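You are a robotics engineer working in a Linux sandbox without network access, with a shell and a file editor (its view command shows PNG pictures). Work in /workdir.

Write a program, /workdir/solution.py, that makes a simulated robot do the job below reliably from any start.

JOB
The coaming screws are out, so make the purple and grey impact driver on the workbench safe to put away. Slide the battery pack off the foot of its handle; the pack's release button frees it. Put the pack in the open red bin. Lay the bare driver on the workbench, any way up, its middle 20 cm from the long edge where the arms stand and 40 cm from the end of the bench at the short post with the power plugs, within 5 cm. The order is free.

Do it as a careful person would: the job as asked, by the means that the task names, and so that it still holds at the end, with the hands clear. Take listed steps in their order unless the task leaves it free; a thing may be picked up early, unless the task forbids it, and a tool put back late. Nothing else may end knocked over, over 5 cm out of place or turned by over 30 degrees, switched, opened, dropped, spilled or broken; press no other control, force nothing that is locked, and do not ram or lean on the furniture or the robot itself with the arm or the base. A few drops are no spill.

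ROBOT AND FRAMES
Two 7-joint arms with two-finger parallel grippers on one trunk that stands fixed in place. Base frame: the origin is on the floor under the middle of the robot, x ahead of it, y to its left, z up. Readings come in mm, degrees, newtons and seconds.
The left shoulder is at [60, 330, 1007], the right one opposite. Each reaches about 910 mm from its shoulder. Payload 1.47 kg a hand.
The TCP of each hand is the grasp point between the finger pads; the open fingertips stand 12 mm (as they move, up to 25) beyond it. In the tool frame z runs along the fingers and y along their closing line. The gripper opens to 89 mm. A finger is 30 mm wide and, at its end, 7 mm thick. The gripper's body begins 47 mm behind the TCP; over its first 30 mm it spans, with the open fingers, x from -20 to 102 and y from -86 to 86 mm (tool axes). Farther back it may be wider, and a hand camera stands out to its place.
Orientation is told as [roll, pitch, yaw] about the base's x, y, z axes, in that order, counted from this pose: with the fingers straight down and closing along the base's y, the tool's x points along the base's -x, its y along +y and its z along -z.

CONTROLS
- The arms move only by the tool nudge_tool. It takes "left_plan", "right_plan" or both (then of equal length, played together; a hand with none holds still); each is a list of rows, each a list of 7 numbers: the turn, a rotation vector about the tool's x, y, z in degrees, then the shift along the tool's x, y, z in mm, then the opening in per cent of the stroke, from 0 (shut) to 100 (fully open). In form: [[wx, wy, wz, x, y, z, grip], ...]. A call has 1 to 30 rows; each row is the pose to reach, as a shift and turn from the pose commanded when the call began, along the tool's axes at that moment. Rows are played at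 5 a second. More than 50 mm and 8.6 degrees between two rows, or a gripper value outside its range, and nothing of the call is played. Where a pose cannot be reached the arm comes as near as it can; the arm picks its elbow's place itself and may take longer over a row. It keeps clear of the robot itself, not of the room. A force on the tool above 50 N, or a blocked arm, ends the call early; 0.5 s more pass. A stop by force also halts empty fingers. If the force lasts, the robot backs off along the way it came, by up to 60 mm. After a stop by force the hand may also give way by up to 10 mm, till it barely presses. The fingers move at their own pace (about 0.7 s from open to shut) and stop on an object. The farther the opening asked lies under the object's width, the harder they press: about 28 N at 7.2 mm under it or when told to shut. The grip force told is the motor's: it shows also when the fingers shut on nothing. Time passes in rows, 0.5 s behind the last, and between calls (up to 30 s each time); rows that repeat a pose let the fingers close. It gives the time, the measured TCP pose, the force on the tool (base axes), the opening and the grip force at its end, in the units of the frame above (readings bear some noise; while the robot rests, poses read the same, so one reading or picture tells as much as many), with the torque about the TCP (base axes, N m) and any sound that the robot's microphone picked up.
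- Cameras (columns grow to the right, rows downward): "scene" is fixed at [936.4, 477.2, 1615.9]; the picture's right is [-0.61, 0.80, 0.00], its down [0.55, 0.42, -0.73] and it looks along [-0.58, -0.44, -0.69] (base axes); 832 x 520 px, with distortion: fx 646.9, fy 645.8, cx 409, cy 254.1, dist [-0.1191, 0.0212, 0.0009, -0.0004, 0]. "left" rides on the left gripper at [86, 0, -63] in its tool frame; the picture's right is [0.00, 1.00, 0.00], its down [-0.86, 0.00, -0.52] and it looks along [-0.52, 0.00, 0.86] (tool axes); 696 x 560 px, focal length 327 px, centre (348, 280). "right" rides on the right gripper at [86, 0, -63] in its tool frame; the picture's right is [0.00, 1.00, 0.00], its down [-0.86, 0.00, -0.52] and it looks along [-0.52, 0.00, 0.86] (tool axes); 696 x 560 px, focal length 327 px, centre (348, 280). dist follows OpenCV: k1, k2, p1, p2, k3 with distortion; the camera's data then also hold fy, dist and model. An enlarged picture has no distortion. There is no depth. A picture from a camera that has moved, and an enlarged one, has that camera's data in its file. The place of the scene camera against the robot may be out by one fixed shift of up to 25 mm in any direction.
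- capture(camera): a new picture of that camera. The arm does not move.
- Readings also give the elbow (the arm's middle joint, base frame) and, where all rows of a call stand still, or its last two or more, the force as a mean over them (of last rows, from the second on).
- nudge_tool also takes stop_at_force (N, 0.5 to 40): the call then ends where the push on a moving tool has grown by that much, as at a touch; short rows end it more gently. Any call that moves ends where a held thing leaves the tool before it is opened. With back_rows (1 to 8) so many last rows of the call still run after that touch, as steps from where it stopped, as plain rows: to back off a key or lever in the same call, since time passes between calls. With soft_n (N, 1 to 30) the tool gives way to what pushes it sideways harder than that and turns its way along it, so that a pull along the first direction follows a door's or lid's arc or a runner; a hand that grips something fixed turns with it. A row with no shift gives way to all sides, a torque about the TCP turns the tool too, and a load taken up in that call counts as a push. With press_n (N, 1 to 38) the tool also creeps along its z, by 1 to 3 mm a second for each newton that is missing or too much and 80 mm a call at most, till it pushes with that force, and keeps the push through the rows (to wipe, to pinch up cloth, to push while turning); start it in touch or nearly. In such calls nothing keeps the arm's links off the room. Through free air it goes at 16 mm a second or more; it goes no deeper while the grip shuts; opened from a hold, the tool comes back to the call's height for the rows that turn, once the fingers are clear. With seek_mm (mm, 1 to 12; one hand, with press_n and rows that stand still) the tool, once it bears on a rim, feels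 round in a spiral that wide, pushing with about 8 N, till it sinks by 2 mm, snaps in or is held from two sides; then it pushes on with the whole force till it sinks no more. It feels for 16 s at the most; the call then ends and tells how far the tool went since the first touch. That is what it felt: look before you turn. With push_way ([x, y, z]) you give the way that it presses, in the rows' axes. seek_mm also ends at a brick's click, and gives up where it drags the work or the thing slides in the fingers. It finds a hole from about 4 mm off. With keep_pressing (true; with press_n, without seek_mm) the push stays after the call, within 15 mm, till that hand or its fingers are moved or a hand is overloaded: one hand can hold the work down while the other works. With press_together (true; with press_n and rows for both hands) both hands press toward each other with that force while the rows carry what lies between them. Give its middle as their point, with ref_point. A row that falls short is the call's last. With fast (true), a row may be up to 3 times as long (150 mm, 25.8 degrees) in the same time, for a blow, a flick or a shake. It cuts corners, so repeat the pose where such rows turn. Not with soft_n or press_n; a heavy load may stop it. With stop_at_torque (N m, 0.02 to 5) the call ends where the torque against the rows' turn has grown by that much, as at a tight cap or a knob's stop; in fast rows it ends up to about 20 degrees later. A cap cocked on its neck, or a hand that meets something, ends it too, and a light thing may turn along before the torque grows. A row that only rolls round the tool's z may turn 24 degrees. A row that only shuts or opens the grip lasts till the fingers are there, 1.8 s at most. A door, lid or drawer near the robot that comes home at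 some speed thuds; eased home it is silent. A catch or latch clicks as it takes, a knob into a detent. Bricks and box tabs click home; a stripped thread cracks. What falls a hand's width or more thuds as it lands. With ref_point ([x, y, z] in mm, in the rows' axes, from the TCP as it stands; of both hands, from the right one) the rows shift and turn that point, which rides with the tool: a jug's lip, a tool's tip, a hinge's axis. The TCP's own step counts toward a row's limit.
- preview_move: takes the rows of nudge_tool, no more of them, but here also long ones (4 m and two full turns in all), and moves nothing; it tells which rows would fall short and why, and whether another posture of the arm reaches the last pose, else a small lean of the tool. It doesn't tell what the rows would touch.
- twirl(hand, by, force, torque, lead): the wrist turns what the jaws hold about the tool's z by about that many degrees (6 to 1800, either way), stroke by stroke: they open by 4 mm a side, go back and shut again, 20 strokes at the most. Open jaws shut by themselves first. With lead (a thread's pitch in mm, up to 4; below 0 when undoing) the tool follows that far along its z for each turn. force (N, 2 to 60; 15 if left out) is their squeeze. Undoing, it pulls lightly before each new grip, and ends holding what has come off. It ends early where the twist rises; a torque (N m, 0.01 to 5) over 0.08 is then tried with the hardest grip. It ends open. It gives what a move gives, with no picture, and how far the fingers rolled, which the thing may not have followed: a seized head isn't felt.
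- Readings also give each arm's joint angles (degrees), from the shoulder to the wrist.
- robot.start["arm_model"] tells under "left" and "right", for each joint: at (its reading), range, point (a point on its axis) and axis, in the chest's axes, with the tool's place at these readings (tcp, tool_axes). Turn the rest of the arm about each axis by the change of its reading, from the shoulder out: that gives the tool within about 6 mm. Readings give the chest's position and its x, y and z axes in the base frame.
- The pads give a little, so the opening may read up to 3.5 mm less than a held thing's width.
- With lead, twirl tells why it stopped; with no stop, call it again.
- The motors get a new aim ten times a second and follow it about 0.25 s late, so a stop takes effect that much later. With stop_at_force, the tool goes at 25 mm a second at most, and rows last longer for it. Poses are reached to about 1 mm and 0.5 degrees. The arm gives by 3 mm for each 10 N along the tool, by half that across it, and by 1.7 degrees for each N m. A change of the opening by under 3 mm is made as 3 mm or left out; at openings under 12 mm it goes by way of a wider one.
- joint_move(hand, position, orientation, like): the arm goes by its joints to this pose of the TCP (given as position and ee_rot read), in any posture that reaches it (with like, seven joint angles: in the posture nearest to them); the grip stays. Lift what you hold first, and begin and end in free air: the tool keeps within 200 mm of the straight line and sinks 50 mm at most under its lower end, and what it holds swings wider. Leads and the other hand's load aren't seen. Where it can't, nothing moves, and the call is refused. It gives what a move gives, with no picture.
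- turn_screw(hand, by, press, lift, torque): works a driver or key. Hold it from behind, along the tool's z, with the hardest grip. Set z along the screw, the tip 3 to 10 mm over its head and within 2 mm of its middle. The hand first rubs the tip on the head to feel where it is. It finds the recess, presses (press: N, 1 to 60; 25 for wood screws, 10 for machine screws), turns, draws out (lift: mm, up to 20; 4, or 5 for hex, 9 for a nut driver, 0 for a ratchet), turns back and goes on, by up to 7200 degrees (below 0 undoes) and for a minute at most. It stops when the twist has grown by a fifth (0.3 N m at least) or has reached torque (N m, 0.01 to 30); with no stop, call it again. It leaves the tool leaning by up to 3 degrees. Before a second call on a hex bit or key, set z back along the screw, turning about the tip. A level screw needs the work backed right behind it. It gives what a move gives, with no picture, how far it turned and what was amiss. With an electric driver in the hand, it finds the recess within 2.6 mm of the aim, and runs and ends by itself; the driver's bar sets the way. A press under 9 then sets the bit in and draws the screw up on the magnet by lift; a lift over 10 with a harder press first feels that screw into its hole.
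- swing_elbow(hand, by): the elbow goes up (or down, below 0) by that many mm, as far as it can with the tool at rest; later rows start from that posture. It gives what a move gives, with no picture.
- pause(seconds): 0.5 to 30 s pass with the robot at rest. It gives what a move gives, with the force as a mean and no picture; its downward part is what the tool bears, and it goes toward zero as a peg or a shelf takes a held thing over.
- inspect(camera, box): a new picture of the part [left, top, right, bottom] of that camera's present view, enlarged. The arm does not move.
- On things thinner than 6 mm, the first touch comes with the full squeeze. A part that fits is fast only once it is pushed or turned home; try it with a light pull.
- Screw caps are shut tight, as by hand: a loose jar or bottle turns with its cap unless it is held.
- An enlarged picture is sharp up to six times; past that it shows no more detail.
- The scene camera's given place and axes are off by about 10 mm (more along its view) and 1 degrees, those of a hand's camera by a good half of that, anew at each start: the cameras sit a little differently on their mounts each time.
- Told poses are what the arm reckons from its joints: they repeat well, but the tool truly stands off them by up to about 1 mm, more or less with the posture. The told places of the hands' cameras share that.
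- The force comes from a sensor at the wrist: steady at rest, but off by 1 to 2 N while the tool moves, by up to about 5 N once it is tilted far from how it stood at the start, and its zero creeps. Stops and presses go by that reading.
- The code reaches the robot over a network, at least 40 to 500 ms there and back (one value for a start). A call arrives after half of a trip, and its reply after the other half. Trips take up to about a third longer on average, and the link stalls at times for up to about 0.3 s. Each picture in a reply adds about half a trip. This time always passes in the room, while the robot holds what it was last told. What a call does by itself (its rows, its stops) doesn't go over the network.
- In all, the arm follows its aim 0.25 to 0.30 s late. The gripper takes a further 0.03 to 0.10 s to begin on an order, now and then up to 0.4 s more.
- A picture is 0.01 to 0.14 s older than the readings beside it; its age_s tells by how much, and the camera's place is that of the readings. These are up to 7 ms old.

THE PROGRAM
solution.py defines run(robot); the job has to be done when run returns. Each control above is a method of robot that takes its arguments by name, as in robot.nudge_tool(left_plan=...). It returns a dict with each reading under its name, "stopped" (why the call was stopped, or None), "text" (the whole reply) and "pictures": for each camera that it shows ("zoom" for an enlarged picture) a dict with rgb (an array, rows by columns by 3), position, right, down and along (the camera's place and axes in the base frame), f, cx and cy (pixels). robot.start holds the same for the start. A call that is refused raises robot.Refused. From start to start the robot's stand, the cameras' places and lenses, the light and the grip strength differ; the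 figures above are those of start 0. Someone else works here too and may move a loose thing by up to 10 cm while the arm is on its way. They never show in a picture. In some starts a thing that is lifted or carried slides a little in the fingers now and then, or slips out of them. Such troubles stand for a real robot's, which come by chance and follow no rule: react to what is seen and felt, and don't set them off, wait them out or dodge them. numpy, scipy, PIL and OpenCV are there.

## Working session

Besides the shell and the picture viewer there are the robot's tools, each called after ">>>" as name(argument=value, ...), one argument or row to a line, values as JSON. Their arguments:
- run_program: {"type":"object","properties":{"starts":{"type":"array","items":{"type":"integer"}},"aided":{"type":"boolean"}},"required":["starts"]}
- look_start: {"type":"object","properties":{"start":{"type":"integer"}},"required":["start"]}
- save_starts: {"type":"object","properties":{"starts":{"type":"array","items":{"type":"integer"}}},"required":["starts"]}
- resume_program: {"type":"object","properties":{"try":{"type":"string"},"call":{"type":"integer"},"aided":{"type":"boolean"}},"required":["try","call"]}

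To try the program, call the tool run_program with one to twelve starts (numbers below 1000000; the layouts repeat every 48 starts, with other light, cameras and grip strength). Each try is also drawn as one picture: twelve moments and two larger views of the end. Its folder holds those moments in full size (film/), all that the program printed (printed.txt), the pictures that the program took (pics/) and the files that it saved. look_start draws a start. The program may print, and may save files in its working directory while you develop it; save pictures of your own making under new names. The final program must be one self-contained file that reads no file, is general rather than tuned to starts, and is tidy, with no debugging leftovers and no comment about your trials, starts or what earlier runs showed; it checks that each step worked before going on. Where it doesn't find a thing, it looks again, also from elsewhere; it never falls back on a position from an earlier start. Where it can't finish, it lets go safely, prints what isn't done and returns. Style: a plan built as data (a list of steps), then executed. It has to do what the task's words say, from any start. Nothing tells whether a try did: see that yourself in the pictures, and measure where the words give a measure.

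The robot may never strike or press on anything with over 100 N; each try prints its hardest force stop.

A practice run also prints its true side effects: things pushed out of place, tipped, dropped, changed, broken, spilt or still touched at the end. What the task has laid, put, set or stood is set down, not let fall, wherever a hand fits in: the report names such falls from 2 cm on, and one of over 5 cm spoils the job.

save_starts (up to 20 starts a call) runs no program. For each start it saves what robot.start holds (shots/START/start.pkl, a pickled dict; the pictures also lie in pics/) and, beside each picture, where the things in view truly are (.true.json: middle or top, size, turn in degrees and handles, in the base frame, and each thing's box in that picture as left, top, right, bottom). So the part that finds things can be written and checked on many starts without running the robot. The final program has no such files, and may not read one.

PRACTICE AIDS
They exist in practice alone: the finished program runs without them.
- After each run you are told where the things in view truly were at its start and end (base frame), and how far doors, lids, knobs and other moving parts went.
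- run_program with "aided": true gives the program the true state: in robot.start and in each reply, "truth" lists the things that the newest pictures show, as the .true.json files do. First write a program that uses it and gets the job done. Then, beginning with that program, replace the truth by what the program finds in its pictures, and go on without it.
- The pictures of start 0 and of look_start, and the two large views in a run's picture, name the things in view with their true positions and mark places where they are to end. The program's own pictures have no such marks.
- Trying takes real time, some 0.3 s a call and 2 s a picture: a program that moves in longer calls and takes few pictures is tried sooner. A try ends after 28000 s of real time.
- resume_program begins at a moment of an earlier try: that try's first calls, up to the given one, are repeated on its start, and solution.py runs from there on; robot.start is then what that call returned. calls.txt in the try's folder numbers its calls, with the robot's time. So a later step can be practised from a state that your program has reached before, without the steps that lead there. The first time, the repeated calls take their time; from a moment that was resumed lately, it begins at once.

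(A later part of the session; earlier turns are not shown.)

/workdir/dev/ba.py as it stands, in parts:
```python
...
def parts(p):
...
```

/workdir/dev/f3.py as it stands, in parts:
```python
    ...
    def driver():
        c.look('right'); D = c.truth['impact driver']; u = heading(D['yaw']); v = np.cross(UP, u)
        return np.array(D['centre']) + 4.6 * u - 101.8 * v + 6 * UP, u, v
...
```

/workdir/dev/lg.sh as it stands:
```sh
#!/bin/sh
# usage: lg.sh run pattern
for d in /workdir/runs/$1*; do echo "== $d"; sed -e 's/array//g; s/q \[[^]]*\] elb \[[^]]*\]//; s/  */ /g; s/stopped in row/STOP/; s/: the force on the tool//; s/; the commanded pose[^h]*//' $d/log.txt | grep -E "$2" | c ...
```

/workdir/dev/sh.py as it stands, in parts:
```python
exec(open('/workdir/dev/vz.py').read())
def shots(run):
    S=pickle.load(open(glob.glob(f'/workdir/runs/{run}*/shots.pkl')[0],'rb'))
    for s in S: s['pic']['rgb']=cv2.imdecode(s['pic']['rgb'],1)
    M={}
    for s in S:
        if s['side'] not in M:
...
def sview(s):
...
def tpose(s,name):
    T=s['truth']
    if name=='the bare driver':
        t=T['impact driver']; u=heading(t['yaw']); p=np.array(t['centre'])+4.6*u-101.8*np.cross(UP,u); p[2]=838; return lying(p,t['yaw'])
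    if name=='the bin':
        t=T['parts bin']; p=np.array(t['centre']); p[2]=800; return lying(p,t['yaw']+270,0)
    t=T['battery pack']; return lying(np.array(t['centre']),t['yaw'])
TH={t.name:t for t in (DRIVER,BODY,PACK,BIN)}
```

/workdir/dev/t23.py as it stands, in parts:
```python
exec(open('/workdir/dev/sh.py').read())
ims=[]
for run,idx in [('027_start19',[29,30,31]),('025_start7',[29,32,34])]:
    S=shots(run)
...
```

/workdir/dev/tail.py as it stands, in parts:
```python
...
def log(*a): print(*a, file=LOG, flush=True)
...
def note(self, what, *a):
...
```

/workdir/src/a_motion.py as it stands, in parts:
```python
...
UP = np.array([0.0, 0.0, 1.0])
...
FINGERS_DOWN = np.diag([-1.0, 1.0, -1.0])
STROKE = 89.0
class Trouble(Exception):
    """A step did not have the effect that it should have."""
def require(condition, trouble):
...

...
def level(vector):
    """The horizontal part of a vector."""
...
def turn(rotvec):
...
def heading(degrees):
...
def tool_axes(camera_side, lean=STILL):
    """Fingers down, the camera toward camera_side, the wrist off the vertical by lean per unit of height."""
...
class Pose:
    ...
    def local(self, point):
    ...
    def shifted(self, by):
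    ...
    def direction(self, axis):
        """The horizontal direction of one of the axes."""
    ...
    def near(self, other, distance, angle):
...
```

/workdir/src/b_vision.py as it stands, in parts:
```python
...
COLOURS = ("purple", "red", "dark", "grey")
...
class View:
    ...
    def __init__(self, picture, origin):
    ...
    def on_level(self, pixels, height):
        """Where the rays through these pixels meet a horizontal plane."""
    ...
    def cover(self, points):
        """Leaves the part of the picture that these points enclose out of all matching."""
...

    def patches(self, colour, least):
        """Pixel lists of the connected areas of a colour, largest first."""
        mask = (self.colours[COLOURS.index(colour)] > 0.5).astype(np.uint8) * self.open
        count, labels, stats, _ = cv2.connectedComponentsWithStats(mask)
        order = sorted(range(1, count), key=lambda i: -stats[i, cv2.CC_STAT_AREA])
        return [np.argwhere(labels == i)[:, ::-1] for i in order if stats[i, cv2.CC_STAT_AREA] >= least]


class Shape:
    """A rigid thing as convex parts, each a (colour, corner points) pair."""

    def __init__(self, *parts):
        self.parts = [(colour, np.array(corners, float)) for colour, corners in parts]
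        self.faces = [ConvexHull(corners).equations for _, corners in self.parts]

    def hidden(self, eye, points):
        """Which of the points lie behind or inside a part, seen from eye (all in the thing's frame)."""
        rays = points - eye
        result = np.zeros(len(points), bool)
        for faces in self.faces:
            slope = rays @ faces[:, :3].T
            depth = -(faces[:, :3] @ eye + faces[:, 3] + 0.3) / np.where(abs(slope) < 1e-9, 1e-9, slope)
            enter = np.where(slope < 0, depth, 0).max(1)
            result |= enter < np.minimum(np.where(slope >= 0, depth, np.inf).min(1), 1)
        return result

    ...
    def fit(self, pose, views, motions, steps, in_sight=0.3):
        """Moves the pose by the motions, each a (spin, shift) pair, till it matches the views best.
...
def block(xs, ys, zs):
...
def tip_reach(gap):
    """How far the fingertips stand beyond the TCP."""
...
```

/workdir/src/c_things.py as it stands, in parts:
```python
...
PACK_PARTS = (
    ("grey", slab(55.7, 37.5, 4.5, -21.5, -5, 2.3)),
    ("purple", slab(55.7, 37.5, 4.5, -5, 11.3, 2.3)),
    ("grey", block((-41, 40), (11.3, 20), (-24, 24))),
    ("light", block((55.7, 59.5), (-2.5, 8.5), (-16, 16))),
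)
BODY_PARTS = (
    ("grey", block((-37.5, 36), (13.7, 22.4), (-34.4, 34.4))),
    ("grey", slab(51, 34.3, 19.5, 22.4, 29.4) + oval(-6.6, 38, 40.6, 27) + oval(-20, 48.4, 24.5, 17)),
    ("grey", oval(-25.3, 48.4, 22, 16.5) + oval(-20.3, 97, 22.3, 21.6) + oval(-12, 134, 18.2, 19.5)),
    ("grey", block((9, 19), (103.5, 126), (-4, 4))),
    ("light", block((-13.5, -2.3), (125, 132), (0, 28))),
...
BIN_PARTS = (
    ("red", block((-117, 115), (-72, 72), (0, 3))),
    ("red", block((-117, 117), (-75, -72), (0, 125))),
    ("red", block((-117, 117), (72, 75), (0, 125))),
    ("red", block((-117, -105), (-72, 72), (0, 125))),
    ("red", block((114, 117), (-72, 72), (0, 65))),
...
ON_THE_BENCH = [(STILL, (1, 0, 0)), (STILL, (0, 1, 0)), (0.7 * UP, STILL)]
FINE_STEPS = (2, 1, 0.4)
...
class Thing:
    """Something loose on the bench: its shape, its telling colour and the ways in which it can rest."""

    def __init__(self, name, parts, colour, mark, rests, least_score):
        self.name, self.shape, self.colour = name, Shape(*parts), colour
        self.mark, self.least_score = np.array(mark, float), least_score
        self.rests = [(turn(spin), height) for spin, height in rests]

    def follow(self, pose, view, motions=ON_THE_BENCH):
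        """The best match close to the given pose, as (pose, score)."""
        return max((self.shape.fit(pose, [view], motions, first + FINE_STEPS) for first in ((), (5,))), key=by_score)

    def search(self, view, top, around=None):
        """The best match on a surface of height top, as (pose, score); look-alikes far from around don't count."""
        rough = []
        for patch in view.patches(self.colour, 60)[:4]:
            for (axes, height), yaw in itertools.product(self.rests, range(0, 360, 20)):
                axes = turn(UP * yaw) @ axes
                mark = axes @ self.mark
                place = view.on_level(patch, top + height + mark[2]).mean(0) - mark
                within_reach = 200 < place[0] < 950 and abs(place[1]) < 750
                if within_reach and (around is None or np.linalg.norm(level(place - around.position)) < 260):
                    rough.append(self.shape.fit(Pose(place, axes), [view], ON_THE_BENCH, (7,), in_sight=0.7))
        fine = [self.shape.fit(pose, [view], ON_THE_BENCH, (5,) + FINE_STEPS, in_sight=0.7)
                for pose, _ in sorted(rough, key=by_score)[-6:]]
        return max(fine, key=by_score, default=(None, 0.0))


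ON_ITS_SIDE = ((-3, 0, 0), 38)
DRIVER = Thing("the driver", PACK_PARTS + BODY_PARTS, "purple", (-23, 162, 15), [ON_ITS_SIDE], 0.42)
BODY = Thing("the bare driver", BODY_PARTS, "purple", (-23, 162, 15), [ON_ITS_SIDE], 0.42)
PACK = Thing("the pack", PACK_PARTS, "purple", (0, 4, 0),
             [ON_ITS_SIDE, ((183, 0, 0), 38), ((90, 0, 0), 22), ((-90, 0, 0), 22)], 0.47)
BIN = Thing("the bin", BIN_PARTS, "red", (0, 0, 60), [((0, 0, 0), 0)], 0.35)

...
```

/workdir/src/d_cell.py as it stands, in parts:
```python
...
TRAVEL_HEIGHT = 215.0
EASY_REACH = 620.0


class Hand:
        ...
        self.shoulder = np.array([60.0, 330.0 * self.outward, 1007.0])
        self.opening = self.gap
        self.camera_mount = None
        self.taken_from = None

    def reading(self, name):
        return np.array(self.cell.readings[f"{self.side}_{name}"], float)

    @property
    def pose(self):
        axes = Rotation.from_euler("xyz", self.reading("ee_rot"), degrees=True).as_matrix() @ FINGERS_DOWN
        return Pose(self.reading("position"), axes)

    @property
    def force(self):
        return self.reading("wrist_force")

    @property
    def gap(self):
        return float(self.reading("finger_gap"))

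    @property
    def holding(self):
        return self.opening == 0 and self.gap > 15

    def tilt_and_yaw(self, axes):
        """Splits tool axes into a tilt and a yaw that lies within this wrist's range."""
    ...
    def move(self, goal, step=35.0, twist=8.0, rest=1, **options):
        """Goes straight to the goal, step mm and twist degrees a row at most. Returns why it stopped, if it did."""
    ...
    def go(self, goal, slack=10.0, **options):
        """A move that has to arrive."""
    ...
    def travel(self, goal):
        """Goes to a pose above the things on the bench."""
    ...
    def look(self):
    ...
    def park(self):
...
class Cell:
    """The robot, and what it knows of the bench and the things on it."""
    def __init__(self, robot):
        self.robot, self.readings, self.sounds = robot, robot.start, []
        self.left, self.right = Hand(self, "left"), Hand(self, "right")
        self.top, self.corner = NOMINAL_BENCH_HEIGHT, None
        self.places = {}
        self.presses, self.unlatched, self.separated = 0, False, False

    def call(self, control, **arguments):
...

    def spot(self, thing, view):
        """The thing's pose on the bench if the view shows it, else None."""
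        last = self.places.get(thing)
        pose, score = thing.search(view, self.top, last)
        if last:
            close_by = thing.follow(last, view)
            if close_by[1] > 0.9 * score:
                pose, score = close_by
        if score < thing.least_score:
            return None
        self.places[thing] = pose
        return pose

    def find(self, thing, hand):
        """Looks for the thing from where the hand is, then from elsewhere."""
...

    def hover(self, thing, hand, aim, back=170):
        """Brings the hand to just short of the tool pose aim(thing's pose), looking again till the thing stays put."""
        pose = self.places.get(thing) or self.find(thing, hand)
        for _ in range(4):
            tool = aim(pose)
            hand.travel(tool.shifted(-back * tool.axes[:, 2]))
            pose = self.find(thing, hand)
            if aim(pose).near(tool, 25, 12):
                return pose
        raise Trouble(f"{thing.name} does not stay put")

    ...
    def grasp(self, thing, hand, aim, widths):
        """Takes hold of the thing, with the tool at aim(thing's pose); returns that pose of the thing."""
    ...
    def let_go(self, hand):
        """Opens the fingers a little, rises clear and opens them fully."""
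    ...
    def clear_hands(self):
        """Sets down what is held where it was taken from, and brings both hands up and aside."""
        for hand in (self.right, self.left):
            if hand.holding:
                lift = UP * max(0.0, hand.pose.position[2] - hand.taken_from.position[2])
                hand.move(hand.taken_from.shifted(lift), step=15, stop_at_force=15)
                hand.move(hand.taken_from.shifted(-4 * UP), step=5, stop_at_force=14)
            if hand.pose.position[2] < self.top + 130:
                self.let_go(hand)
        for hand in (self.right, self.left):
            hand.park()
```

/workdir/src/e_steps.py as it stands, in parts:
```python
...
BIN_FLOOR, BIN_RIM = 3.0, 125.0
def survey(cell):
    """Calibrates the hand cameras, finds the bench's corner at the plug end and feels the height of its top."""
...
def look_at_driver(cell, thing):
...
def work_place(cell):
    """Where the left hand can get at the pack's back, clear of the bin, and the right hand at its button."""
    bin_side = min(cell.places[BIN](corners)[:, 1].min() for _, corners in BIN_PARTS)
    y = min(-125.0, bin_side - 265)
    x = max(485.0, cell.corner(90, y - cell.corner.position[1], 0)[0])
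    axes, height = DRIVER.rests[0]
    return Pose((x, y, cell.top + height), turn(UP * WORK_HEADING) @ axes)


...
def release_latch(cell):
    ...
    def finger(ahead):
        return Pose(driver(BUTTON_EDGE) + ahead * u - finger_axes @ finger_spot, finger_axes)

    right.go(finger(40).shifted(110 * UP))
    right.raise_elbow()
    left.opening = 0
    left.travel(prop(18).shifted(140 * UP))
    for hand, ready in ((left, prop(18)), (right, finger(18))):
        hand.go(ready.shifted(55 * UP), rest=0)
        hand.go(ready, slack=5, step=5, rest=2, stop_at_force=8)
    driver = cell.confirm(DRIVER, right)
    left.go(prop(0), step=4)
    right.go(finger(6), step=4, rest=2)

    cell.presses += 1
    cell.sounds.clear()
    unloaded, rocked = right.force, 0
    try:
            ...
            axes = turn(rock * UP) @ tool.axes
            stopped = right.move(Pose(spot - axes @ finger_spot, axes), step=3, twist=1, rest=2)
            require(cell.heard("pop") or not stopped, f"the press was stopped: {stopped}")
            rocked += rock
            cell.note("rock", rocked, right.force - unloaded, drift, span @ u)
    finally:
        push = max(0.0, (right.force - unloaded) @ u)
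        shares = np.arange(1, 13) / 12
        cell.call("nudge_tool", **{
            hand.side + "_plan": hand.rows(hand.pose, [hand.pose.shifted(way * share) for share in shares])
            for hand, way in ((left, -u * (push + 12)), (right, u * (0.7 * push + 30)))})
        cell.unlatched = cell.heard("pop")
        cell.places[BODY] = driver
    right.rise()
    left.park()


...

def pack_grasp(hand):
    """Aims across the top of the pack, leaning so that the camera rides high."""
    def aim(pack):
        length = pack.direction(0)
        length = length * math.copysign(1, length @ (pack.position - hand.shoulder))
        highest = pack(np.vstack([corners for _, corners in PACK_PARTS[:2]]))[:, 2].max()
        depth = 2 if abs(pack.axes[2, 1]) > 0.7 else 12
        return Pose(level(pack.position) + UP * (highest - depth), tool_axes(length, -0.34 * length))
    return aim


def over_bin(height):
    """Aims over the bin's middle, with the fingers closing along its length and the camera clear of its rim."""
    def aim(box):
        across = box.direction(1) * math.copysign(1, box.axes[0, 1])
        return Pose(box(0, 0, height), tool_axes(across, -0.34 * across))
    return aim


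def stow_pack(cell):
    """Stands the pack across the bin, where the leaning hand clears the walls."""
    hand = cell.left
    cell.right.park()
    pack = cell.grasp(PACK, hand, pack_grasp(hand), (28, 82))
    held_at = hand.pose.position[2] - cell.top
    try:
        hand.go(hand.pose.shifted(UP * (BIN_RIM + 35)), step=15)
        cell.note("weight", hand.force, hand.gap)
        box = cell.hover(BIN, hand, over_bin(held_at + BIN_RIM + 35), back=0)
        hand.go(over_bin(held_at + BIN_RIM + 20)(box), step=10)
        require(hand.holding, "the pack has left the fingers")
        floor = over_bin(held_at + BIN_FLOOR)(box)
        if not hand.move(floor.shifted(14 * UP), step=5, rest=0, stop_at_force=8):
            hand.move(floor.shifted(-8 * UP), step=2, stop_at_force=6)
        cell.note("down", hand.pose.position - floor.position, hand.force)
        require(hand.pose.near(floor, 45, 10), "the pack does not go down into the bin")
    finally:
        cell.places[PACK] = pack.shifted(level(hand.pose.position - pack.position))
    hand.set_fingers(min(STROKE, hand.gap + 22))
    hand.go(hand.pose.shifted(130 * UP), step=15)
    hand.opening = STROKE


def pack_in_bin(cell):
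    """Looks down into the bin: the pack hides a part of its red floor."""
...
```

View /workdir/dev/m.png

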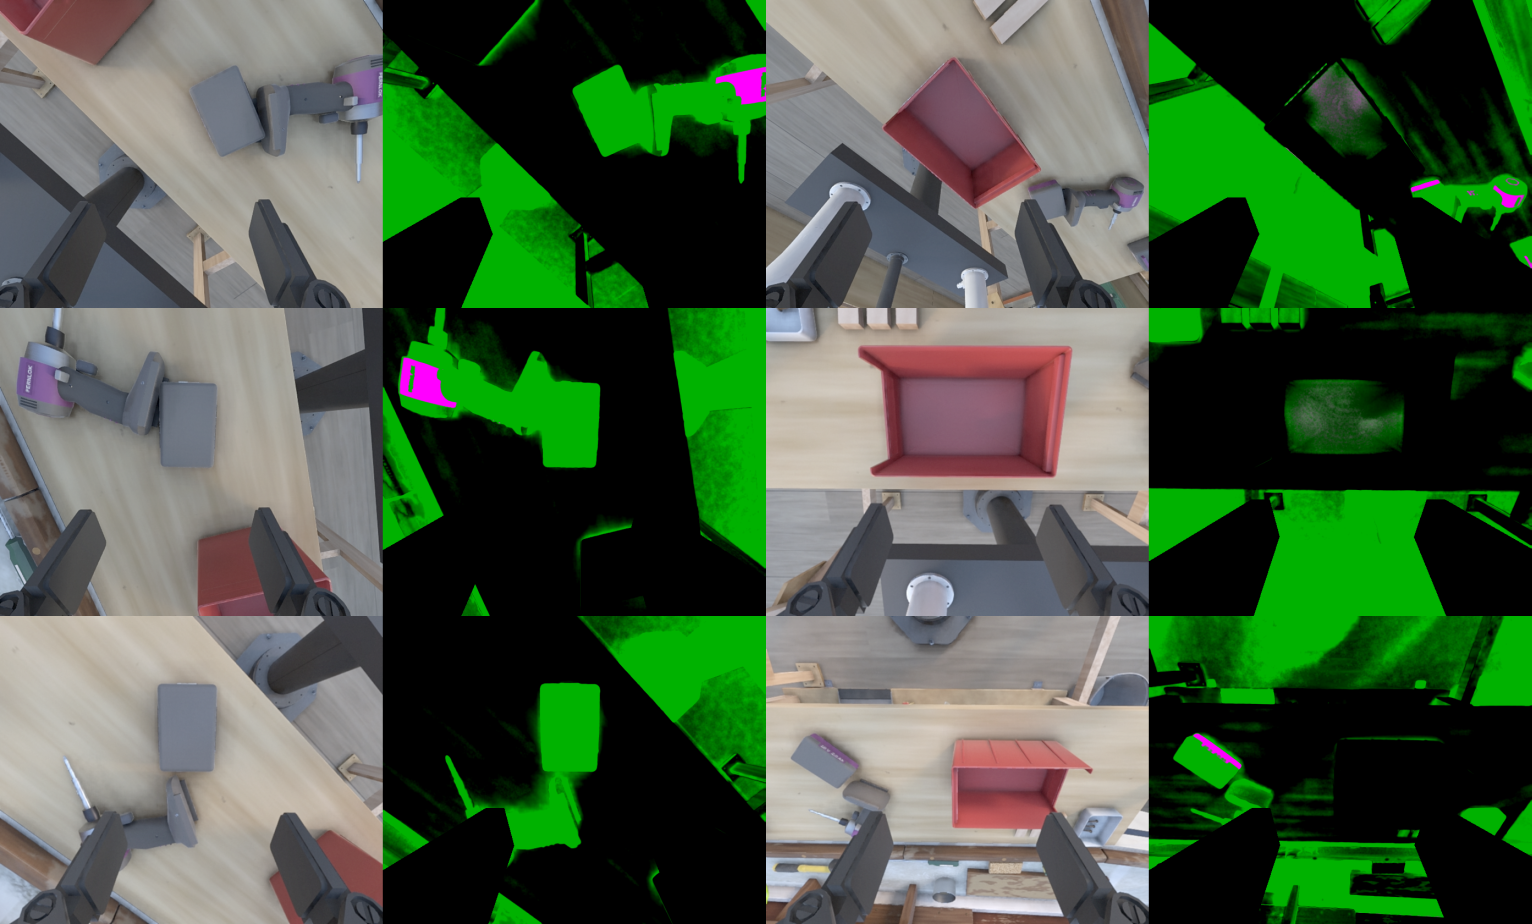

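```bash
cd /workdir && python3 - <<'E'
def sub(p,a,b):
    s=open(p).read(); assert s.count(a)==1,(p,a,s.count(a)); open(p,'w').write(s.replace(a,b))
def cut(p,a,b,new):
    s=open(p).read(); i=s.index(a); j=s.index(b,i); open(p,'w').write(s[:i]+new+s[j:])
B='src/b_vision.py'; C='src/c_things.py'; D='src/d_cell.py'; E_='src/e_steps.py'
cut(B,'    def patches(self','class Shape','''    def patches(self, colour):
        """The middle pixels of the connected areas of a colour, largest first; of grey, those of its wide parts."""
        mask = (self.colours[COLOURS.index(colour)] > 0.5).astype(np.uint8) * self.open
        if colour == "grey":
            width = cv2.GaussianBlur(cv2.distanceTransform(mask, cv2.DIST_L2, 5), (0, 0), 2)
            mask = np.uint8((width > 12) & (width > 0.9 * cv2.dilate(width, np.ones((41, 41)))))
        _, _, stats, middles = cv2.connectedComponentsWithStats(mask)
        areas = stats[1:, cv2.CC_STAT_AREA]
        return [middles[1 + i] for i in np.argsort(-areas) if areas[i] >= 30]


''')
sub(B,'''    def hidden(self, eye, points):''','''    @property
    def corners(self):
        return np.vstack([corners for _, corners in self.parts])

    def distance(self, points):
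        """How far the nearest of the points stays outside the thing's convex hull."""
        faces = ConvexHull(self.corners).equations
        return (points @ faces[:, :3].T + faces[:, 3]).max(1).min()

    def hidden(self, eye, points):''')
open(B,'a').write('''

OPEN_HAND = (block((-15, 0, 15), (-53, -44, 44, 53), range(-36, 13, 12))
             + block(range(-20, 29, 12), range(-88, 89, 16), (-36, -56, -77))
             + block(range(42, 103, 15), range(-40, 41, 20), (-47, -77)))
''')
cut(C,'    def __init__(self, name, parts, colour','    def follow','''    def __init__(self, name, parts, colours, mark, rests, least_score):
        self.name, self.shape, self.colours = name, Shape(*parts), colours
        self.mark, self.least_score = np.array(mark, float), least_score
        self.rests = [(turn(spin), height) for spin, height in rests]

''')
cut(C,'    def search(self','        fine = [','''    def guesses(self, view, top, colour, around):
        """Poses that would put the thing's mark on a patch of the colour: a list for each patch within reach."""
        for pixel in view.patches(colour):
            poses = []
            for (axes, height), yaw in itertools.product(self.rests, range(0, 360, 20)):
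                axes = turn(UP * yaw) @ axes
                mark = axes @ self.mark
                poses.append(Pose(view.on_level(pixel, top + height + mark[2]) - mark, axes))
            poses = [pose for pose in poses if 200 < pose.position[0] < 950 and abs(pose.position[1]) < 750
                     and (around is None or np.linalg.norm(level(pose.position - around.position)) < 260)]
            if poses:
                yield poses

    def search(self, view, top, around=None):
        """The best match on a surface of height top, as (pose, score); look-alikes far from around don't count."""
        rough = [self.shape.fit(pose, [view], ON_THE_BENCH, (7,), in_sight=0.7) for colour in self.colours
                 for poses in itertools.islice(self.guesses(view, top, colour, around), 5) for pose in poses]
''')
sub(C,'PACK_PARTS + BODY_PARTS, "purple"','PACK_PARTS + BODY_PARTS, ["purple"]')
sub(C,'driver", BODY_PARTS, "purple"','driver", BODY_PARTS, ["purple"]')
sub(C,'PACK_PARTS, "purple", (0, 4, 0)','PACK_PARTS, ["purple", "grey"], (0, 4, 0)')
sub(C,'BIN_PARTS, "red"','BIN_PARTS, ["red"]')
sub(C,'its telling colour and','its telling colours and')
E
cat > dev/t24.py <<'E'
exec(open('/workdir/dev/sh.py').read())
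for run,idx in [('027_start19',[19,25,29,30,31,32]),('025_start7',[29,30,31,32,33,34,35]),('027_start14',[19,29,30]),('027_start20',[29,30])]:
    S=shots(run)
    for i in idx:
        s=S[i]; v=sview(s); t=s['truth']['battery pack']
        t0=time.time(); po,sc=PACK.search(v,800,Pose(np.array(t['centre'])+[-40,50,0],np.eye(3)))
        print(run,i,round(sc,2),po and (po.position-t['centre']), t['tilt'], po and po.axes[2].round(1), len(v.patches('grey')), round(time.time()-t0,1))
E
python3 dev/t24.py
```

```text
027_start19 19 0.61 [-0.1  0.5  0. ] 86 [ 0.  -0.1 -1. ] 14 2.6
027_start19 25 0.68 [ 1.1 -1.2  0. ] 86 [ 0.  -0.1 -1. ] 13 2.7
027_start19 29 0.58 [-0.9 -0.6  0. ] 0 [ 0. -1.  0.] 11 1.9
027_start19 30 0.49 [4.6 1.5 0. ] 0 [ 0. -1.  0.] 16 1.6
027_start19 31 0.6 [-2.4  0.9  0. ] 0 [ 0. -1.  0.] 14 2.5
027_start19 32 0.65 [-0.6 -1.4  0. ] 0 [ 0. -1.  0.] 7 2.6
025_start7 29 0.39 [-150.9  125.2    0. ] 0 [ 0. -1.  0.] 9 0.9
025_start7 30 0.42 [136.2  67.6   0. ] 0 [ 0. -1.  0.] 13 1.3
025_start7 31 0.6 [-4.3  5.6  0. ] 0 [ 0. -1.  0.] 24 2.3
025_start7 32 0.61 [-2.3 -0.   0. ] 0 [ 0. -1.  0.] 8 2.1
025_start7 33 0.42 [136.6  66.8   0. ] 0 [ 0. -1.  0.] 16 1.3
025_start7 34 0.6 [-4.1  5.8  0. ] 0 [ 0. -1.  0.] 20 2.2
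025_start7 35 0.66 [-1.7 -0.8  0. ] 0 [ 0. -1.  0.] 6 2.0
027_start14 19 0.58 [ 1.2 -2.3  0. ] 86 [ 0.  -0.1 -1. ] 15 2.9
027_start14 29 0.63 [2.1 0.5 0. ] 86 [ 0.  -0.1 -1. ] 14 2.7
027_start14 30 0.64 [0.5 0.3 0. ] 86 [ 0.  -0.1 -1. ] 10 2.6
027_start20 29 0.61 [ 0.5 -0.4  0. ] 86 [ 0.  -0.1  1. ] 12 3.1
027_start20 30 0.66 [ 0.8 -2.   0. ] 86 [ 0.  -0.1 -1. ] 7 3.7
```

```bash
cd /workdir && cat > dev/t25.py <<'E'
exec(open('/workdir/dev/sh.py').read())
import sys
rng=np.random.default_rng(int(sys.argv[1])); out=[]
for run in sys.argv[2:]:
    S=shots(run)
    for i in rng.choice(np.arange(14,len(S)),8,replace=False):
        s=S[i]; v=sview(s); t=s['truth']['battery pack']; c=np.array(t['centre'])
        v.cover(np.array(block((-70,70),(-70,70),(-38,38)))+c)
        po,sc=PACK.search(v,800,Pose([500,rng.choice([-100,0,100,200]),800],np.eye(3)))
        if po: out.append((round(sc,2),run,int(i),po.position.round().tolist(),po.axes[2].round().tolist()))
for o in sorted(out)[::-1][:9]: print(o)
E
(python3 dev/t25.py 1 026_start6 026_start8 026_start10 026_start12 027_start14 027_start15 > /tmp/a.txt &  python3 dev/t25.py 2 027_start16 027_start17 027_start18 027_start19 027_start20 027_start21 > /tmp/b.txt; wait); cat /tmp/a.txt /tmp/b.txt
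```

```text
(0.52, '027_start14', 26, [331.0, -106.0, 822.0], [0.0, -1.0, 0.0])
(0.52, '026_start12', 26, [333.0, -111.0, 822.0], [0.0, -1.0, 0.0])
(0.51, '026_start10', 30, [332.0, -65.0, 822.0], [0.0, -1.0, 0.0])
(0.51, '026_start10', 27, [329.0, -110.0, 822.0], [0.0, -1.0, 0.0])
(0.5, '026_start8', 25, [334.0, -72.0, 822.0], [0.0, -1.0, 0.0])
(0.48, '027_start14', 30, [321.0, 86.0, 822.0], [0.0, -1.0, 0.0])
(0.45, '027_start14', 15, [369.0, 116.0, 838.0], [0.0, -0.0, 1.0])
(0.45, '026_start10', 21, [346.0, 39.0, 822.0], [0.0, 1.0, 0.0])
(0.44, '026_start6', 14, [581.0, -120.0, 822.0], [0.0, -1.0, 0.0])
(0.48, '027_start17', 24, [335.0, 151.0, 822.0], [0.0, -1.0, 0.0])
(0.46, '027_start17', 22, [360.0, 14.0, 822.0], [0.0, -1.0, 0.0])
(0.46, '027_start17', 20, [361.0, 18.0, 822.0], [0.0, -1.0, 0.0])
(0.45, '027_start19', 28, [287.0, -12.0, 822.0], [0.0, -1.0, 0.0])
(0.45, '027_start19', 27, [288.0, -10.0, 822.0], [0.0, -1.0, 0.0])
(0.45, '027_start19', 23, [290.0, -11.0, 822.0], [0.0, -1.0, 0.0])
(0.43, '027_start21', 19, [639.0, -83.0, 822.0], [0.0, -1.0, 0.0])
(0.43, '027_start18', 25, [383.0, -84.0, 822.0], [0.0, -1.0, 0.0])
(0.43, '027_start17', 18, [636.0, -90.0, 822.0], [0.0, -1.0, 0.0])
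```

```bash
cd /workdir && cat > dev/ed.py <<'E'
def sub(p,a,b):
    s=open(p).read(); assert s.count(a)==1,(p,a,s.count(a)); open(p,'w').write(s.replace(a,b))
def cut(p,a,b,new):
    s=open(p).read(); i=s.index(a); j=s.index(b,i); open(p,'w').write(s[:i]+new+s[j:])
A='src/a_motion.py'; B='src/b_vision.py'; C='src/c_things.py'; D='src/d_cell.py'; E_='src/e_steps.py'
E
python3 - <<'E'
exec(open('dev/ed.py').read())
cut(C,'    def guesses(self','ON_ITS_SIDE =','''    def guesses(self, view, top, pixel):
        """Resting poses on a surface of height top that would show the thing's mark at the pixel."""
        for (axes, height), yaw in itertools.product(self.rests, range(0, 360, 20)):
            axes = turn(UP * yaw) @ axes
            mark = axes @ self.mark
            yield Pose(view.on_level(pixel, top + height + mark[2]) - mark, axes)

    def search(self, view, top, possible):
        """The best match on a surface of height top among the poses that are possible(pose), as (pose, score)."""
        rough = []
        for colour in self.colours:
            by_patch = [list(filter(possible, self.guesses(view, top, pixel))) for pixel in view.patches(colour)]
            for poses in list(filter(None, by_patch))[:5]:
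                rough += [self.shape.fit(pose, [view], ON_THE_BENCH, (7,), in_sight=0.7) for pose in poses]
        fine = [self.shape.fit(pose, [view], ON_THE_BENCH, (5,) + FINE_STEPS, in_sight=0.7)
                for pose, _ in sorted(rough, key=by_score)[-6:]]
        return max((match for match in fine if possible(match[0])), key=by_score, default=(None, 0.0))


''')
sub(C,'((-90, 0, 0), 22)], 0.47)','((-90, 0, 0), 22)], 0.5)')
cut(D,'    def spot(self','        if last:','''    def inset(self, point):
        """How far a point lies inside the bench's edges at the known corner."""
        return self.corner.local(point)[:2].min()

    def spot(self, thing, view):
        """The thing's pose on the bench if the view shows it, else None."""
        last = self.places.get(thing)

        def possible(pose):
            close = last is None or np.linalg.norm(level(pose.position - last.position)) < STRAY
            return close and self.inset(pose.position) > 0 and np.linalg.norm(level(pose.position)) < 1000

        pose, score = thing.search(view, self.top, possible)
''')
sub(D,'EASY_REACH = 620.0\n','EASY_REACH = 620.0\nSTRAY = 260.0\n')
sub(D,'''                lift = UP * max(0.0, hand.pose.position[2] - hand.taken_from.position[2])
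''','''                hand.move(hand.pose.shifted(15 * UP), step=8)
                lift = UP * max(0.0, hand.pose.position[2] - hand.taken_from.position[2])
''')
sub(D,'''    def hover(self''','''    def room(self, points, things):
        """How far the points stay from the things."""
        return min(thing.shape.distance(self.places[thing].local(points)) for thing in things)

    def hover(self''')
sub(D,'self.presses, self.unlatched, self.separated = 0, False, False','self.presses, self.pack_tries = 0, 0\n        self.unlatched, self.separated = False, False')
sub(E_,'''    bin_side = min(cell.places[BIN](corners)[:, 1].min() for _, corners in BIN_PARTS)
    y = min(-125.0, bin_side - 265)
    x = max(485.0, cell.corner(90, y - cell.corner.position[1], 0)[0])
''','''    y = min(-125.0, cell.places[BIN](BIN.shape.corners)[:, 1].min() - 265)
    x = np.clip(cell.corner(125, y - cell.corner.position[1], 0)[0], 485, 535)
''')
sub(E_,'''        hand.go(ready.shifted(55 * UP), rest=0)
        hand.go(ready, slack=5''','''        hand.go(ready, slack=5''')
cut(E_,'def pack_grasp','def over_bin','''def pack_top(pack):
    return level(pack.position) + UP * pack(Shape(*PACK_PARTS[:2]).corners)[:, 2].max()


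def pack_grasp(camera_side):
    """Aims across the top of the pack, leaning so that the camera rides high."""
    def aim(pack):
        length = pack.direction(0) * math.copysign(1, pack.axes[:, 0] @ camera_side)
        depth = 2 if abs(pack.axes[2, 1]) > 0.7 else 12
        return Pose(pack_top(pack) - depth * UP, tool_axes(length, -0.34 * length))
    return aim


def draw_pack_out(cell, pack):
    """Sets the shut fingertips on the pack and draws it away from the bin and the driver."""
    def room(way):
        poses = [pack.shifted(way * distance) for distance in (20, 70)]
        return sum(min(cell.room(pose(PACK.shape.corners), (BIN, BODY)), cell.inset(pose.position) - 40) for pose in poses)

    hand = cell.left
    way = max((heading(degrees) for degrees in range(0, 360, 20)), key=room)
    axes = tool_axes(way, 0.2 * way)
    touch = Pose(pack_top(pack) - tip_reach(0) * axes[:, 2], axes)
    hand.opening = 0
    hand.travel(touch.shifted(130 * UP))
    hand.move(touch.shifted(-15 * UP), step=4, stop_at_force=4)
    require(hand.pose.near(touch, 25, 10), "the fingers do not get down to the pack")
    hand.move(hand.pose.shifted(70 * way), step=5, press_n=6)
    cell.note("drawn", way, hand.force, hand.pose.position - touch.position)
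    cell.places[PACK] = pack.shifted(70 * way)
    cell.let_go(hand)


def free_grasp(cell):
    """A grasp of the pack that the open hand has room for; it asks for more room after each failure."""
    hand = cell.left
    needed = min(3 + 4 * cell.pack_tries, 20)
    cell.pack_tries += 1
    for _ in range(3):
        pack = cell.hover(PACK, hand, pack_grasp(cell.places[PACK].position - hand.shoulder))
        outward = pack.direction(0) * math.copysign(1, pack.axes[:, 0] @ (pack.position - hand.shoulder))
        for aim in (pack_grasp(outward), pack_grasp(-outward)):
            cell.note("room", cell.room(aim(pack)(OPEN_HAND), (BIN, BODY)))
            if cell.room(aim(pack)(OPEN_HAND), (BIN, BODY)) > needed:
                return aim
        draw_pack_out(cell, pack)
    raise Trouble("there is no room for the fingers round the pack")


''')
sub(E_,'cell.grasp(PACK, hand, pack_grasp(hand), (28, 82))','cell.grasp(PACK, hand, free_grasp(cell), (28, 82))')
sub(E_,'UP * (BIN_RIM + 35)), step=15','UP * (BIN_RIM + 40)), step=15')
sub(E_,'held_at + BIN_RIM + 35','held_at + BIN_RIM + 40')
E
cat > dev/drop.py <<'E'


# ======== drop scenario (dev only)
_run = None
def scenario(robot):
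    rng = np.random.default_rng(SEED)
    cell = Cell(robot); cell.left.park(); survey(cell)
    cell.unlatched = cell.separated = True
    box = cell.find(BIN, cell.left); look_at_driver(cell, BODY); home = cell.find(PACK, cell.right); cell.right.park()
    hand = cell.left
    for share in SHARES:
        for attempt in range(3):
            try:
                cell.pack_tries = 1 + attempt
                pack = cell.grasp(PACK, hand, free_grasp(cell), (28, 82)); break
            except Trouble as t:
                print('trouble', t); log('  * TROUBLE', t); cell.clear_hands()
                if pack_in_bin(cell): print('in bin'); return
        else:
            print('gave up'); return
        held = hand.pose.position[2] - cell.top
        hand.go(hand.pose.shifted(UP * (BIN_RIM + 40)), step=15)
        cell.places[PACK] = home
        a = pack_grasp(home.position - hand.shoulder)(home); a = Pose(level(a.position) + UP * hand.pose.position[2], a.axes); b = over_bin(held + BIN_RIM + 40)(box)
        def at(s):
            (t0, y0), (t1, y1) = hand.tilt_and_yaw(a.axes), hand.tilt_and_yaw(b.axes)
            return Pose(a.position + s * (b.position - a.position), turn(t0 + s * (t1 - t0)) @ turn(UP * (y0 + s * (y1 - y0))) @ FINGERS_DOWN)
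        hand.go(at(max(0, share - .2)))
        start = hand.pose; path = [at(max(0, share - .2 + .05 * k)) for k in range(1, 8)]
        rows = hand.rows(start, path)
        for r in rows[3:]: r[6] = 100
        hand.opening = STROKE
        cell.call('nudge_tool', left_plan=rows); cell.call('pause', seconds=1)
        cell.places[PACK] = home.shifted(level(hand.pose.position - home.position))
        hand.look(); t = TRUTH['battery pack']; log('  * DROP', share, t['centre'], t['yaw'], t['tilt'])
    cell.pack_tries = 1; stow_pack(cell); print('stowed', pack_in_bin(cell))
_run = scenario
E
cat > dev/mkdrop.sh <<'E'
cd /workdir; (cat src/[a-e]_*.py dev/tail.py; echo "SEED=1; SHARES=$1"; cat dev/drop.py) > solution.py; python3 -m py_compile solution.py
E
sh dev/mkdrop.sh "[.05,.45,.55,.15,.6,.5]"; grep -n "hidden floor" -B8 runs/027_start17/log.txt | head -12 | cut -c1-80; grep -E " 1[5-7][0-9]\.| 14[5-9]" runs/027_start17/calls.txt
```

```text
103-    follow #20 the bare driver 0.60 (array([561., -63., 838.]), -118) err u 
104-    follow #21 the pack 0.28 (array([558., -60., 838.]), -120) err u -72.4 v
105-    search #22 the pack 0.61 (array([ 494., -105.,  838.]), 54) err u 1.3 v 
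106-    follow #22 the pack 0.60 (array([ 495., -105.,  838.]), -126) err u 0.8 
107-  * offset 78.73439968288892
108-158 nudge l [ 457.  248. 1060.] yaw 180 F [-0.8 -0.8 -0.6] g 88.7 q [ 23 -29
109-    search #23 the bin 0.61 (array([520., 251., 800.]), 90) err u 0.8 v 0.0 
110-    follow #23 the bin 0.61 (array([520., 251., 800.]), 90) err u 0.9 v 0.1 
111:  * hidden floor 0.0
--
126-192 nudge l [519. 252. 882.] yaw 180 F [-0.7 -0.5 -4. ] g 44.8 q [ 28  -4 -1
127-194 nudge l [520. 251. 869.] yaw 180 F [ 0.1 -1.3 -2.4] g 44.5 q [ 28  -2 -1
77 145.5 s nudge_tool
78 147.7 s nudge_tool
79 148.7 s nudge_tool
80 148.7 s capture
81 150.1 s capture
82 150.4 s capture
83 152.2 s capture
84 153.6 s capture
85 153.9 s capture
86 157.8 s nudge_tool
87 157.8 s capture
88 159.3 s capture
89 161.9 s nudge_tool
90 166.1 s nudge_tool
91 166.2 s capture
92 169.5 s nudge_tool
93 169.6 s capture
94 173.7 s nudge_tool
95 175.3 s nudge_tool
96 178.3 s nudge_tool
```

>>> resume_program(
  try="runs/027_start17",
  call=86,
  aided=true,
)

```text
start 17: the program crashed; ended at 456 s after 138 calls; force stops 0; side effects: battery was dropped, not set down; battery pack was let fall 16 cm into its place; picture: runs/028_start17/film.png
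truly, at the start (base frame, mm): impact driver middle [596.0, -33.0, 832.0], turned 44.0 degrees; battery pack middle [670.0, -103.0, 838.0], turned 44.0 degrees; parts bin middle [520.0, 250.0, 862.0], turned -180.0 degrees; impact driver chuck middle [596.0, 50.0, 829.0], turned to -0.0 degrees (shut 0.0, open 360.0); impact driver direction switch middle [575.0, -15.0, 835.0], slid to -4.0 (shut -4.0, open 4.0); impact driver trigger middle [600.0, -11.0, 832.0], slid to -0.0 (shut 0.0, open 8.0)
truly, at the end (base frame, mm): impact driver middle [656.0, -105.0, 831.0], turned -117.0 degrees; battery pack middle [492.0, -28.0, 822.0], turned -113.0 degrees; parts bin middle [521.0, 252.0, 862.0], turned -179.0 degrees; staging bench top top [596.0, -20.0, 800.0], turned 90.0 degrees; impact driver pack release button middle [469.0, -80.0, 818.0], slid to -0.0 (shut 0.0, open 4.0); impact driver trigger middle [659.0, -127.0, 831.0], slid to -0.0 (shut 0.0, open 8.0); impact driver direction switch middle [681.0, -115.0, 834.0], slid to -3.9 (shut -4.0, open 4.0); impact driver chuck middle [682.0, -184.0, 828.0], turned to -0.0 degrees (shut 0.0, open 360.0); forward toe rail middle [838.0, -352.0, 819.0], turned 90.0 degrees; wooden wedge middle [720.0, 340.0, 809.0], turned -180.0 degrees; long screwdriver middle [895.0, 19.0, 813.0], turned -92.0 degrees
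truly, parts that move: impact driver chuck turns from 0 (shut) to 360 (open) degrees: -0 at the start, -0 to -0 on the way, -0 at the end; impact driver direction switch slides from -4 (shut) to 4 (open) mm: -4 at the start, -4 to -3.9 on the way, -3.9 at the end; impact driver trigger slides from 0 (shut) to 8 (open) mm: -0 at the start, -0 to -0 on the way, -0 at the end; impact driver pack release button slides from 0 (shut) to 4 (open) mm: -0 at the start, -0 to -0 on the way, -0 at the end
trouble the left hand was stopped: stopped in row 13 (left hand): the force on the tool changed by as much as was asked; the commanded pose now lies on the row's line, as far along as the tool got
top 799.7 cams [ 2.8  0.6 -3.3] [ 5.1 -0.1 -5.8] presses 0
Traceback (most recent call last):
  File "solution.py", line 1004, in run
    try: _run(robot)
         ~~~~^^^^^^^
  File "solution.py", line 1030, in scenario
    hand.go(hand.pose.shifted(UP * (BIN_RIM + 40)), step=15)
    ~~~~~~~^^^^^^^^^^^^^^^^^^^^^^^^^^^^^^^^^^^^^^^^^^^^^^^^^
  File "solution.py", line 471, in go
    require(not stopped, f"the {self.side} hand was stopped: {stopped}")
    ~~~~~~~^^^^^^^^^^^^^^^^^^^^^^^^^^^^^^^^^^^^^^^^^^^^^^^^^^^^^^^^^^^^^
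  File "solution.py", line 31, in require
    raise Trouble(trouble)
<run_path>.Trouble: the left hand was stopped: stopped in row 6 (left hand): the held thing left the tool; the commanded pose is now the measured one
```

```bash
cd /workdir && sh dev/lg.sh 028 "\*|search.*pack|STOP" 135 | cut -c1-135; tail -8 runs/028_start17/log.txt | cut -c1-120
```

```text
== /workdir/runs/028_start17
 * bench [ 374.8 -696. 800. ] -0.5 0 [-10.2 -6. 0. ]
173 nudge r [ 488. -367. 812.] yaw -140 F [-0.2 0. 0.6] g 88.7 STOP 19 (right hand) changed by as much as was askedhe row's line, as fa
 search #7 the pack 0.61 (([ 497., -106., 838.]), 53) err u 0.4 v 0.9 yaw 178.4 tilt 86
 search #8 the pack 0.65 (([ 497., -108., 838.]), 55) err u 1.7 v 2.5 yaw 180.0 tilt 86
 * room 14.171188058531875
 search #9 the pack 0.66 (([ 497., -108., 838.]), 55) err u 1.7 v 2.4 yaw 180.0 tilt 86
 * DROP 0.05 [487.0, -135.0, 838.0] -125.0 86
 search #12 the pack 0.67 (([ 488., -137., 838.]), -125) err u 1.2 v 2.6 yaw 0.4 tilt 86
 search #13 the pack 0.68 (([ 488., -138., 838.]), 55) err u 1.8 v 2.5 yaw -179.9 tilt 86
 * room 36.25607688156718
 search #14 the pack 0.68 (([ 488., -138., 838.]), 55) err u 1.9 v 2.7 yaw -179.9 tilt 86
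 * DROP 0.45 [558.0, 68.0, 822.0] -73.0 0
 search #17 the pack 0.57 (([557., 67., 822.]), -73) err u 1.0 v -1.6 yaw -0.3 tilt 0
 search #18 the pack 0.61 (([560., 67., 822.]), 107) err u 1.9 v 1.5 yaw -180.0 tilt 0
 * room 7.534501713037329
 search #19 the pack 0.61 (([560., 67., 822.]), 107) err u 1.8 v 1.8 yaw 179.7 tilt 0
267 nudge l [559. 74. 862.] yaw 107 F [0.9 0.4 0.8] g 88.7 STOP 13 (left hand) changed by as much as was askedhe row's line, as far alo
 * TROUBLE the left hand was stopped: STOP 13 (left hand) changed by as much as was askedhe row's line, as far along as the tool got
 * hidden floor 0.0
 search #23 the pack 0.61 (([559., 67., 822.]), -73) err u 1.5 v 0.4 yaw 0.4 tilt 0
 * room 7.901425232960094
 * room -9.995866314895835
293 nudge l [554. 64. 870.] yaw 40 F [-0.7 -0.6 0.2] g 0.0 STOP 5 (left hand) changed by as much as was askedhe row's line, as far alon
 * drawn [-0.8 -0.6 0. ] [-0.4 -0.5 7. ] [-52.4 -46.5 2.8]
 search #24 the pack 0.58 (([509., 20., 822.]), -75) err u 1.8 v 0.9 yaw 0.2 tilt 0
 * room 38.31591042657726
 search #25 the pack 0.59 (([510., 20., 822.]), 105) err u 2.3 v 1.0 yaw 179.9 tilt 0
 * DROP 0.55 [453.0, 94.0, 838.0] -22.0 86
 search #28 the pack 0.58 (([451., 96., 838.]), 159) err u -2.5 v 1.4 yaw -179.4 tilt 86
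 search #29 the pack 0.64 (([454., 95., 838.]), 158) err u 0.3 v 1.2 yaw -179.8 tilt 86
 * room -25.175112340374454
 * room -32.90077793810339
342 nudge l [455. 91. 903.] yaw 120 F [-0.3 0. 0.7] g 0.0 STOP 5 (left hand) changed by as much as was askedhe row's line, as far along
 * drawn [ 0.5 -0.9 0. ] [-2.1 2.4 7.1] [ 35.4 -58.5 2.2]
 search #30 the pack 0.67 (([490., 42., 838.]), 158) err u 0.9 v 1.7 yaw -179.8 tilt 86
 * room -5.526426012800627
 * room 2.8442354701966366
 * drawn [-0.2 -1. 0. ] [-0.2 0.4 1.4] [-10.1 -61.2 -51.8]
 search #31 the pack 0.63 (([457., -73., 822.]), 163) err u 1.2 v 0.7 yaw 179.9 tilt 0
 search #32 the pack 0.62 (([457., -72., 822.]), -17) err u 0.8 v 1.5 yaw 0.2 tilt 0
 * room 43.64777732103796
 search #33 the pack 0.62 (([457., -72., 822.]), -17) err u 0.7 v 0.9 yaw -0.1 tilt 0
 * DROP 0.15 [525.0, -70.0, 822.0] -119.0 0
 search #36 the pack 0.58 (([525., -73., 822.]), -119) err u 2.4 v 1.7 yaw 0.1 tilt 0
 search #37 the pack 0.64 (([526., -72., 822.]), -120) err u 1.3 v 2.1 yaw -0.9 tilt 0
 * room -12.523591341149938
 * room -12.28204812949998
424 nudge l [524. -69. 870.] yaw 300 F [-0.5 -0.8 -0.2] g 0.0 STOP 4 (left hand) changed by as much as was askedhe row's line, as far a
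 * drawn [-0.5 0.9 0. ] [ 2.3 -4.1 7.2] [-32. 56.9 2.9]
 search #38 the pack 0.62 (([494., -17., 822.]), -119) err u 1.6 v 1.2 yaw -0.3 tilt 0
 * room 8.53791840942763
 search #39 the pack 0.63 (([494., -17., 822.]), -119) err u 1.8 v 1.5 yaw -0.3 tilt 0
456 nudge l [495. -17. 929.] yaw 60 F [ 0.4 -0.7 -0.3] g 0.0 STOP 6 (left hand): the held thing left the toolhe measured one
444 nudge l [ 521.   31. 1002.] yaw 61 F [ 0.5 -0.8 -0.4] g 88.7 q [  45   16  -23   93   26   76 -103] elb [ 165  254 1
    search #39 the pack 0.63 (array([494., -17., 822.]), -119) err u 1.8 v 1.5 yaw -0.3 tilt 0
    follow #39 the pack 0.63 (array([494., -18., 822.]), -119) err u 2.1 v 1.5 yaw -0.4 tilt 0
448 nudge l [505.   3. 910.] yaw 61 F [ 0.3 -0.5 -0.5] g 88.7 q [  46   20  -19  104   29   61 -106] elb [ 173  237 1266
    follow #40 the pack 0.65 (array([494., -17., 822.]), -119) err u 1.5 v 0.5 yaw -0.4 tilt 0
453 nudge l [495. -18. 841.] yaw 60 F [ 0.4 -0.3  0. ] g 88.7 q [  48   26  -18  107   34   53 -109] elb [ 187  212 1249
454 nudge l [494. -18. 841.] yaw 60 F [ 0.5 -0.7  0.1] g 76.0 q [  48   26  -18  107   34   53 -109] elb [ 186  212 1249
456 nudge l [495. -17. 929.] yaw 60 F [ 0.4 -0.7 -0.3] g 0.0 q [  48   19  -19  102   28   63 -103] elb [ 166  236 1269]
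```

View /workdir/runs/028_start17/film.png

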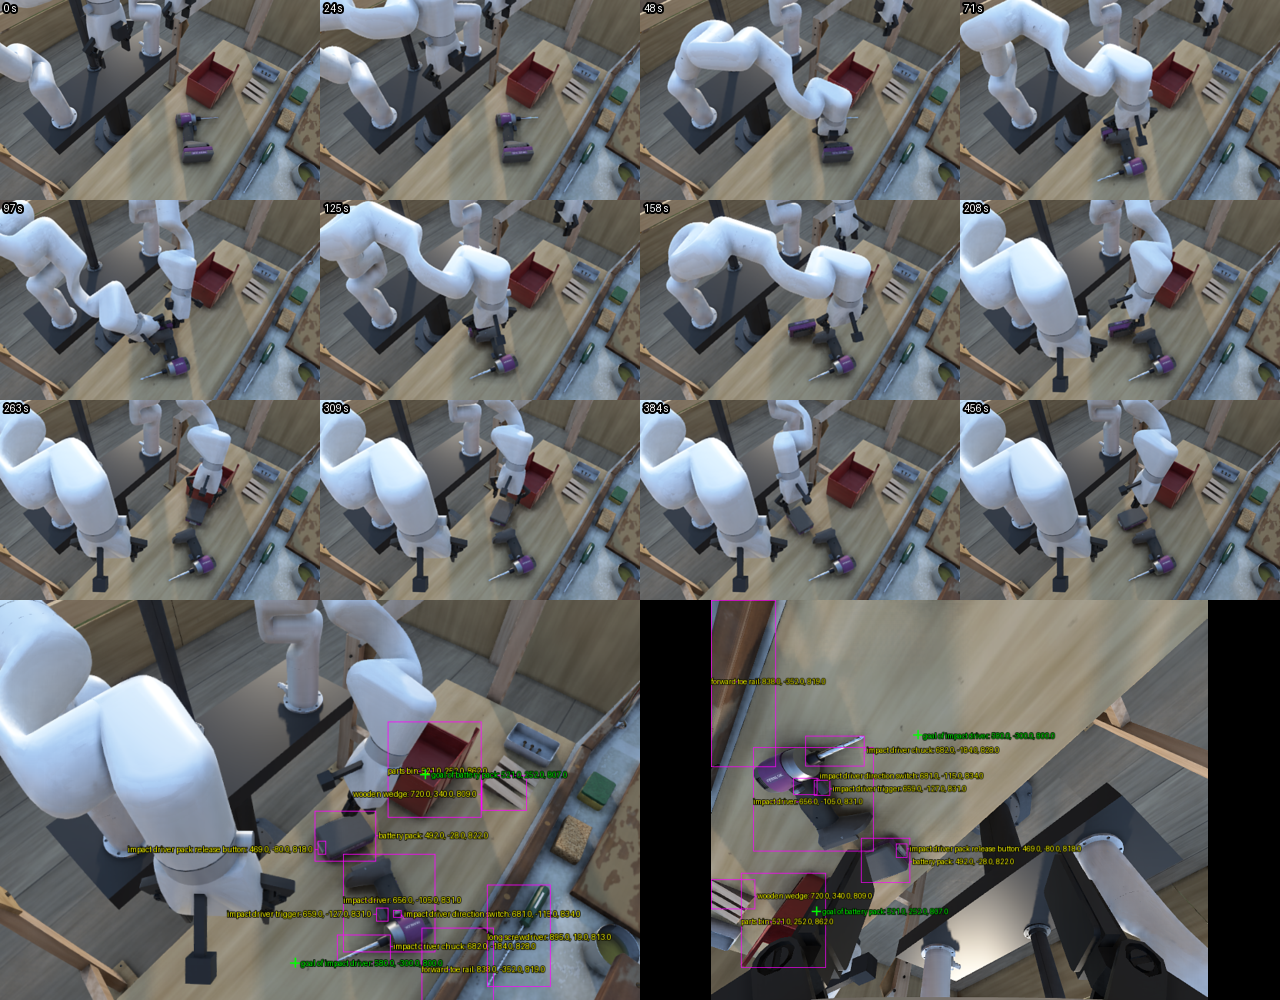

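```bash
cd /workdir && python3 - <<'E'
exec(open('dev/ed.py').read())
sub(B,'''range(-40, 41, 20), (-47, -77)))''','''range(-40, 41, 20), (-47, -77))
             + block(range(-48, 49, 16), range(-48, 49, 16), (-80, -110)))''')
p='dev/drop.py'
sub(p,'''free_grasp(cell), (28, 82)); break''','''free_grasp(cell), (28, 82))
                held = hand.pose.position[2] - cell.top
                hand.go(hand.pose.shifted(UP * (BIN_RIM + 40)), step=15); break''')
sub(p,'''        held = hand.pose.position[2] - cell.top
        hand.go(hand.pose.shifted(UP * (BIN_RIM + 40)), step=15)
        cell''','''        cell''')
sub(p,'''t['yaw'], t['tilt'])
''','''t['yaw'], t['tilt'])
        if pack_in_bin(cell): print('in bin'); return
''')
E
sh dev/mkdrop.sh "[.55,.6,.62,.65,.68]"
```

```text
(no output)
```

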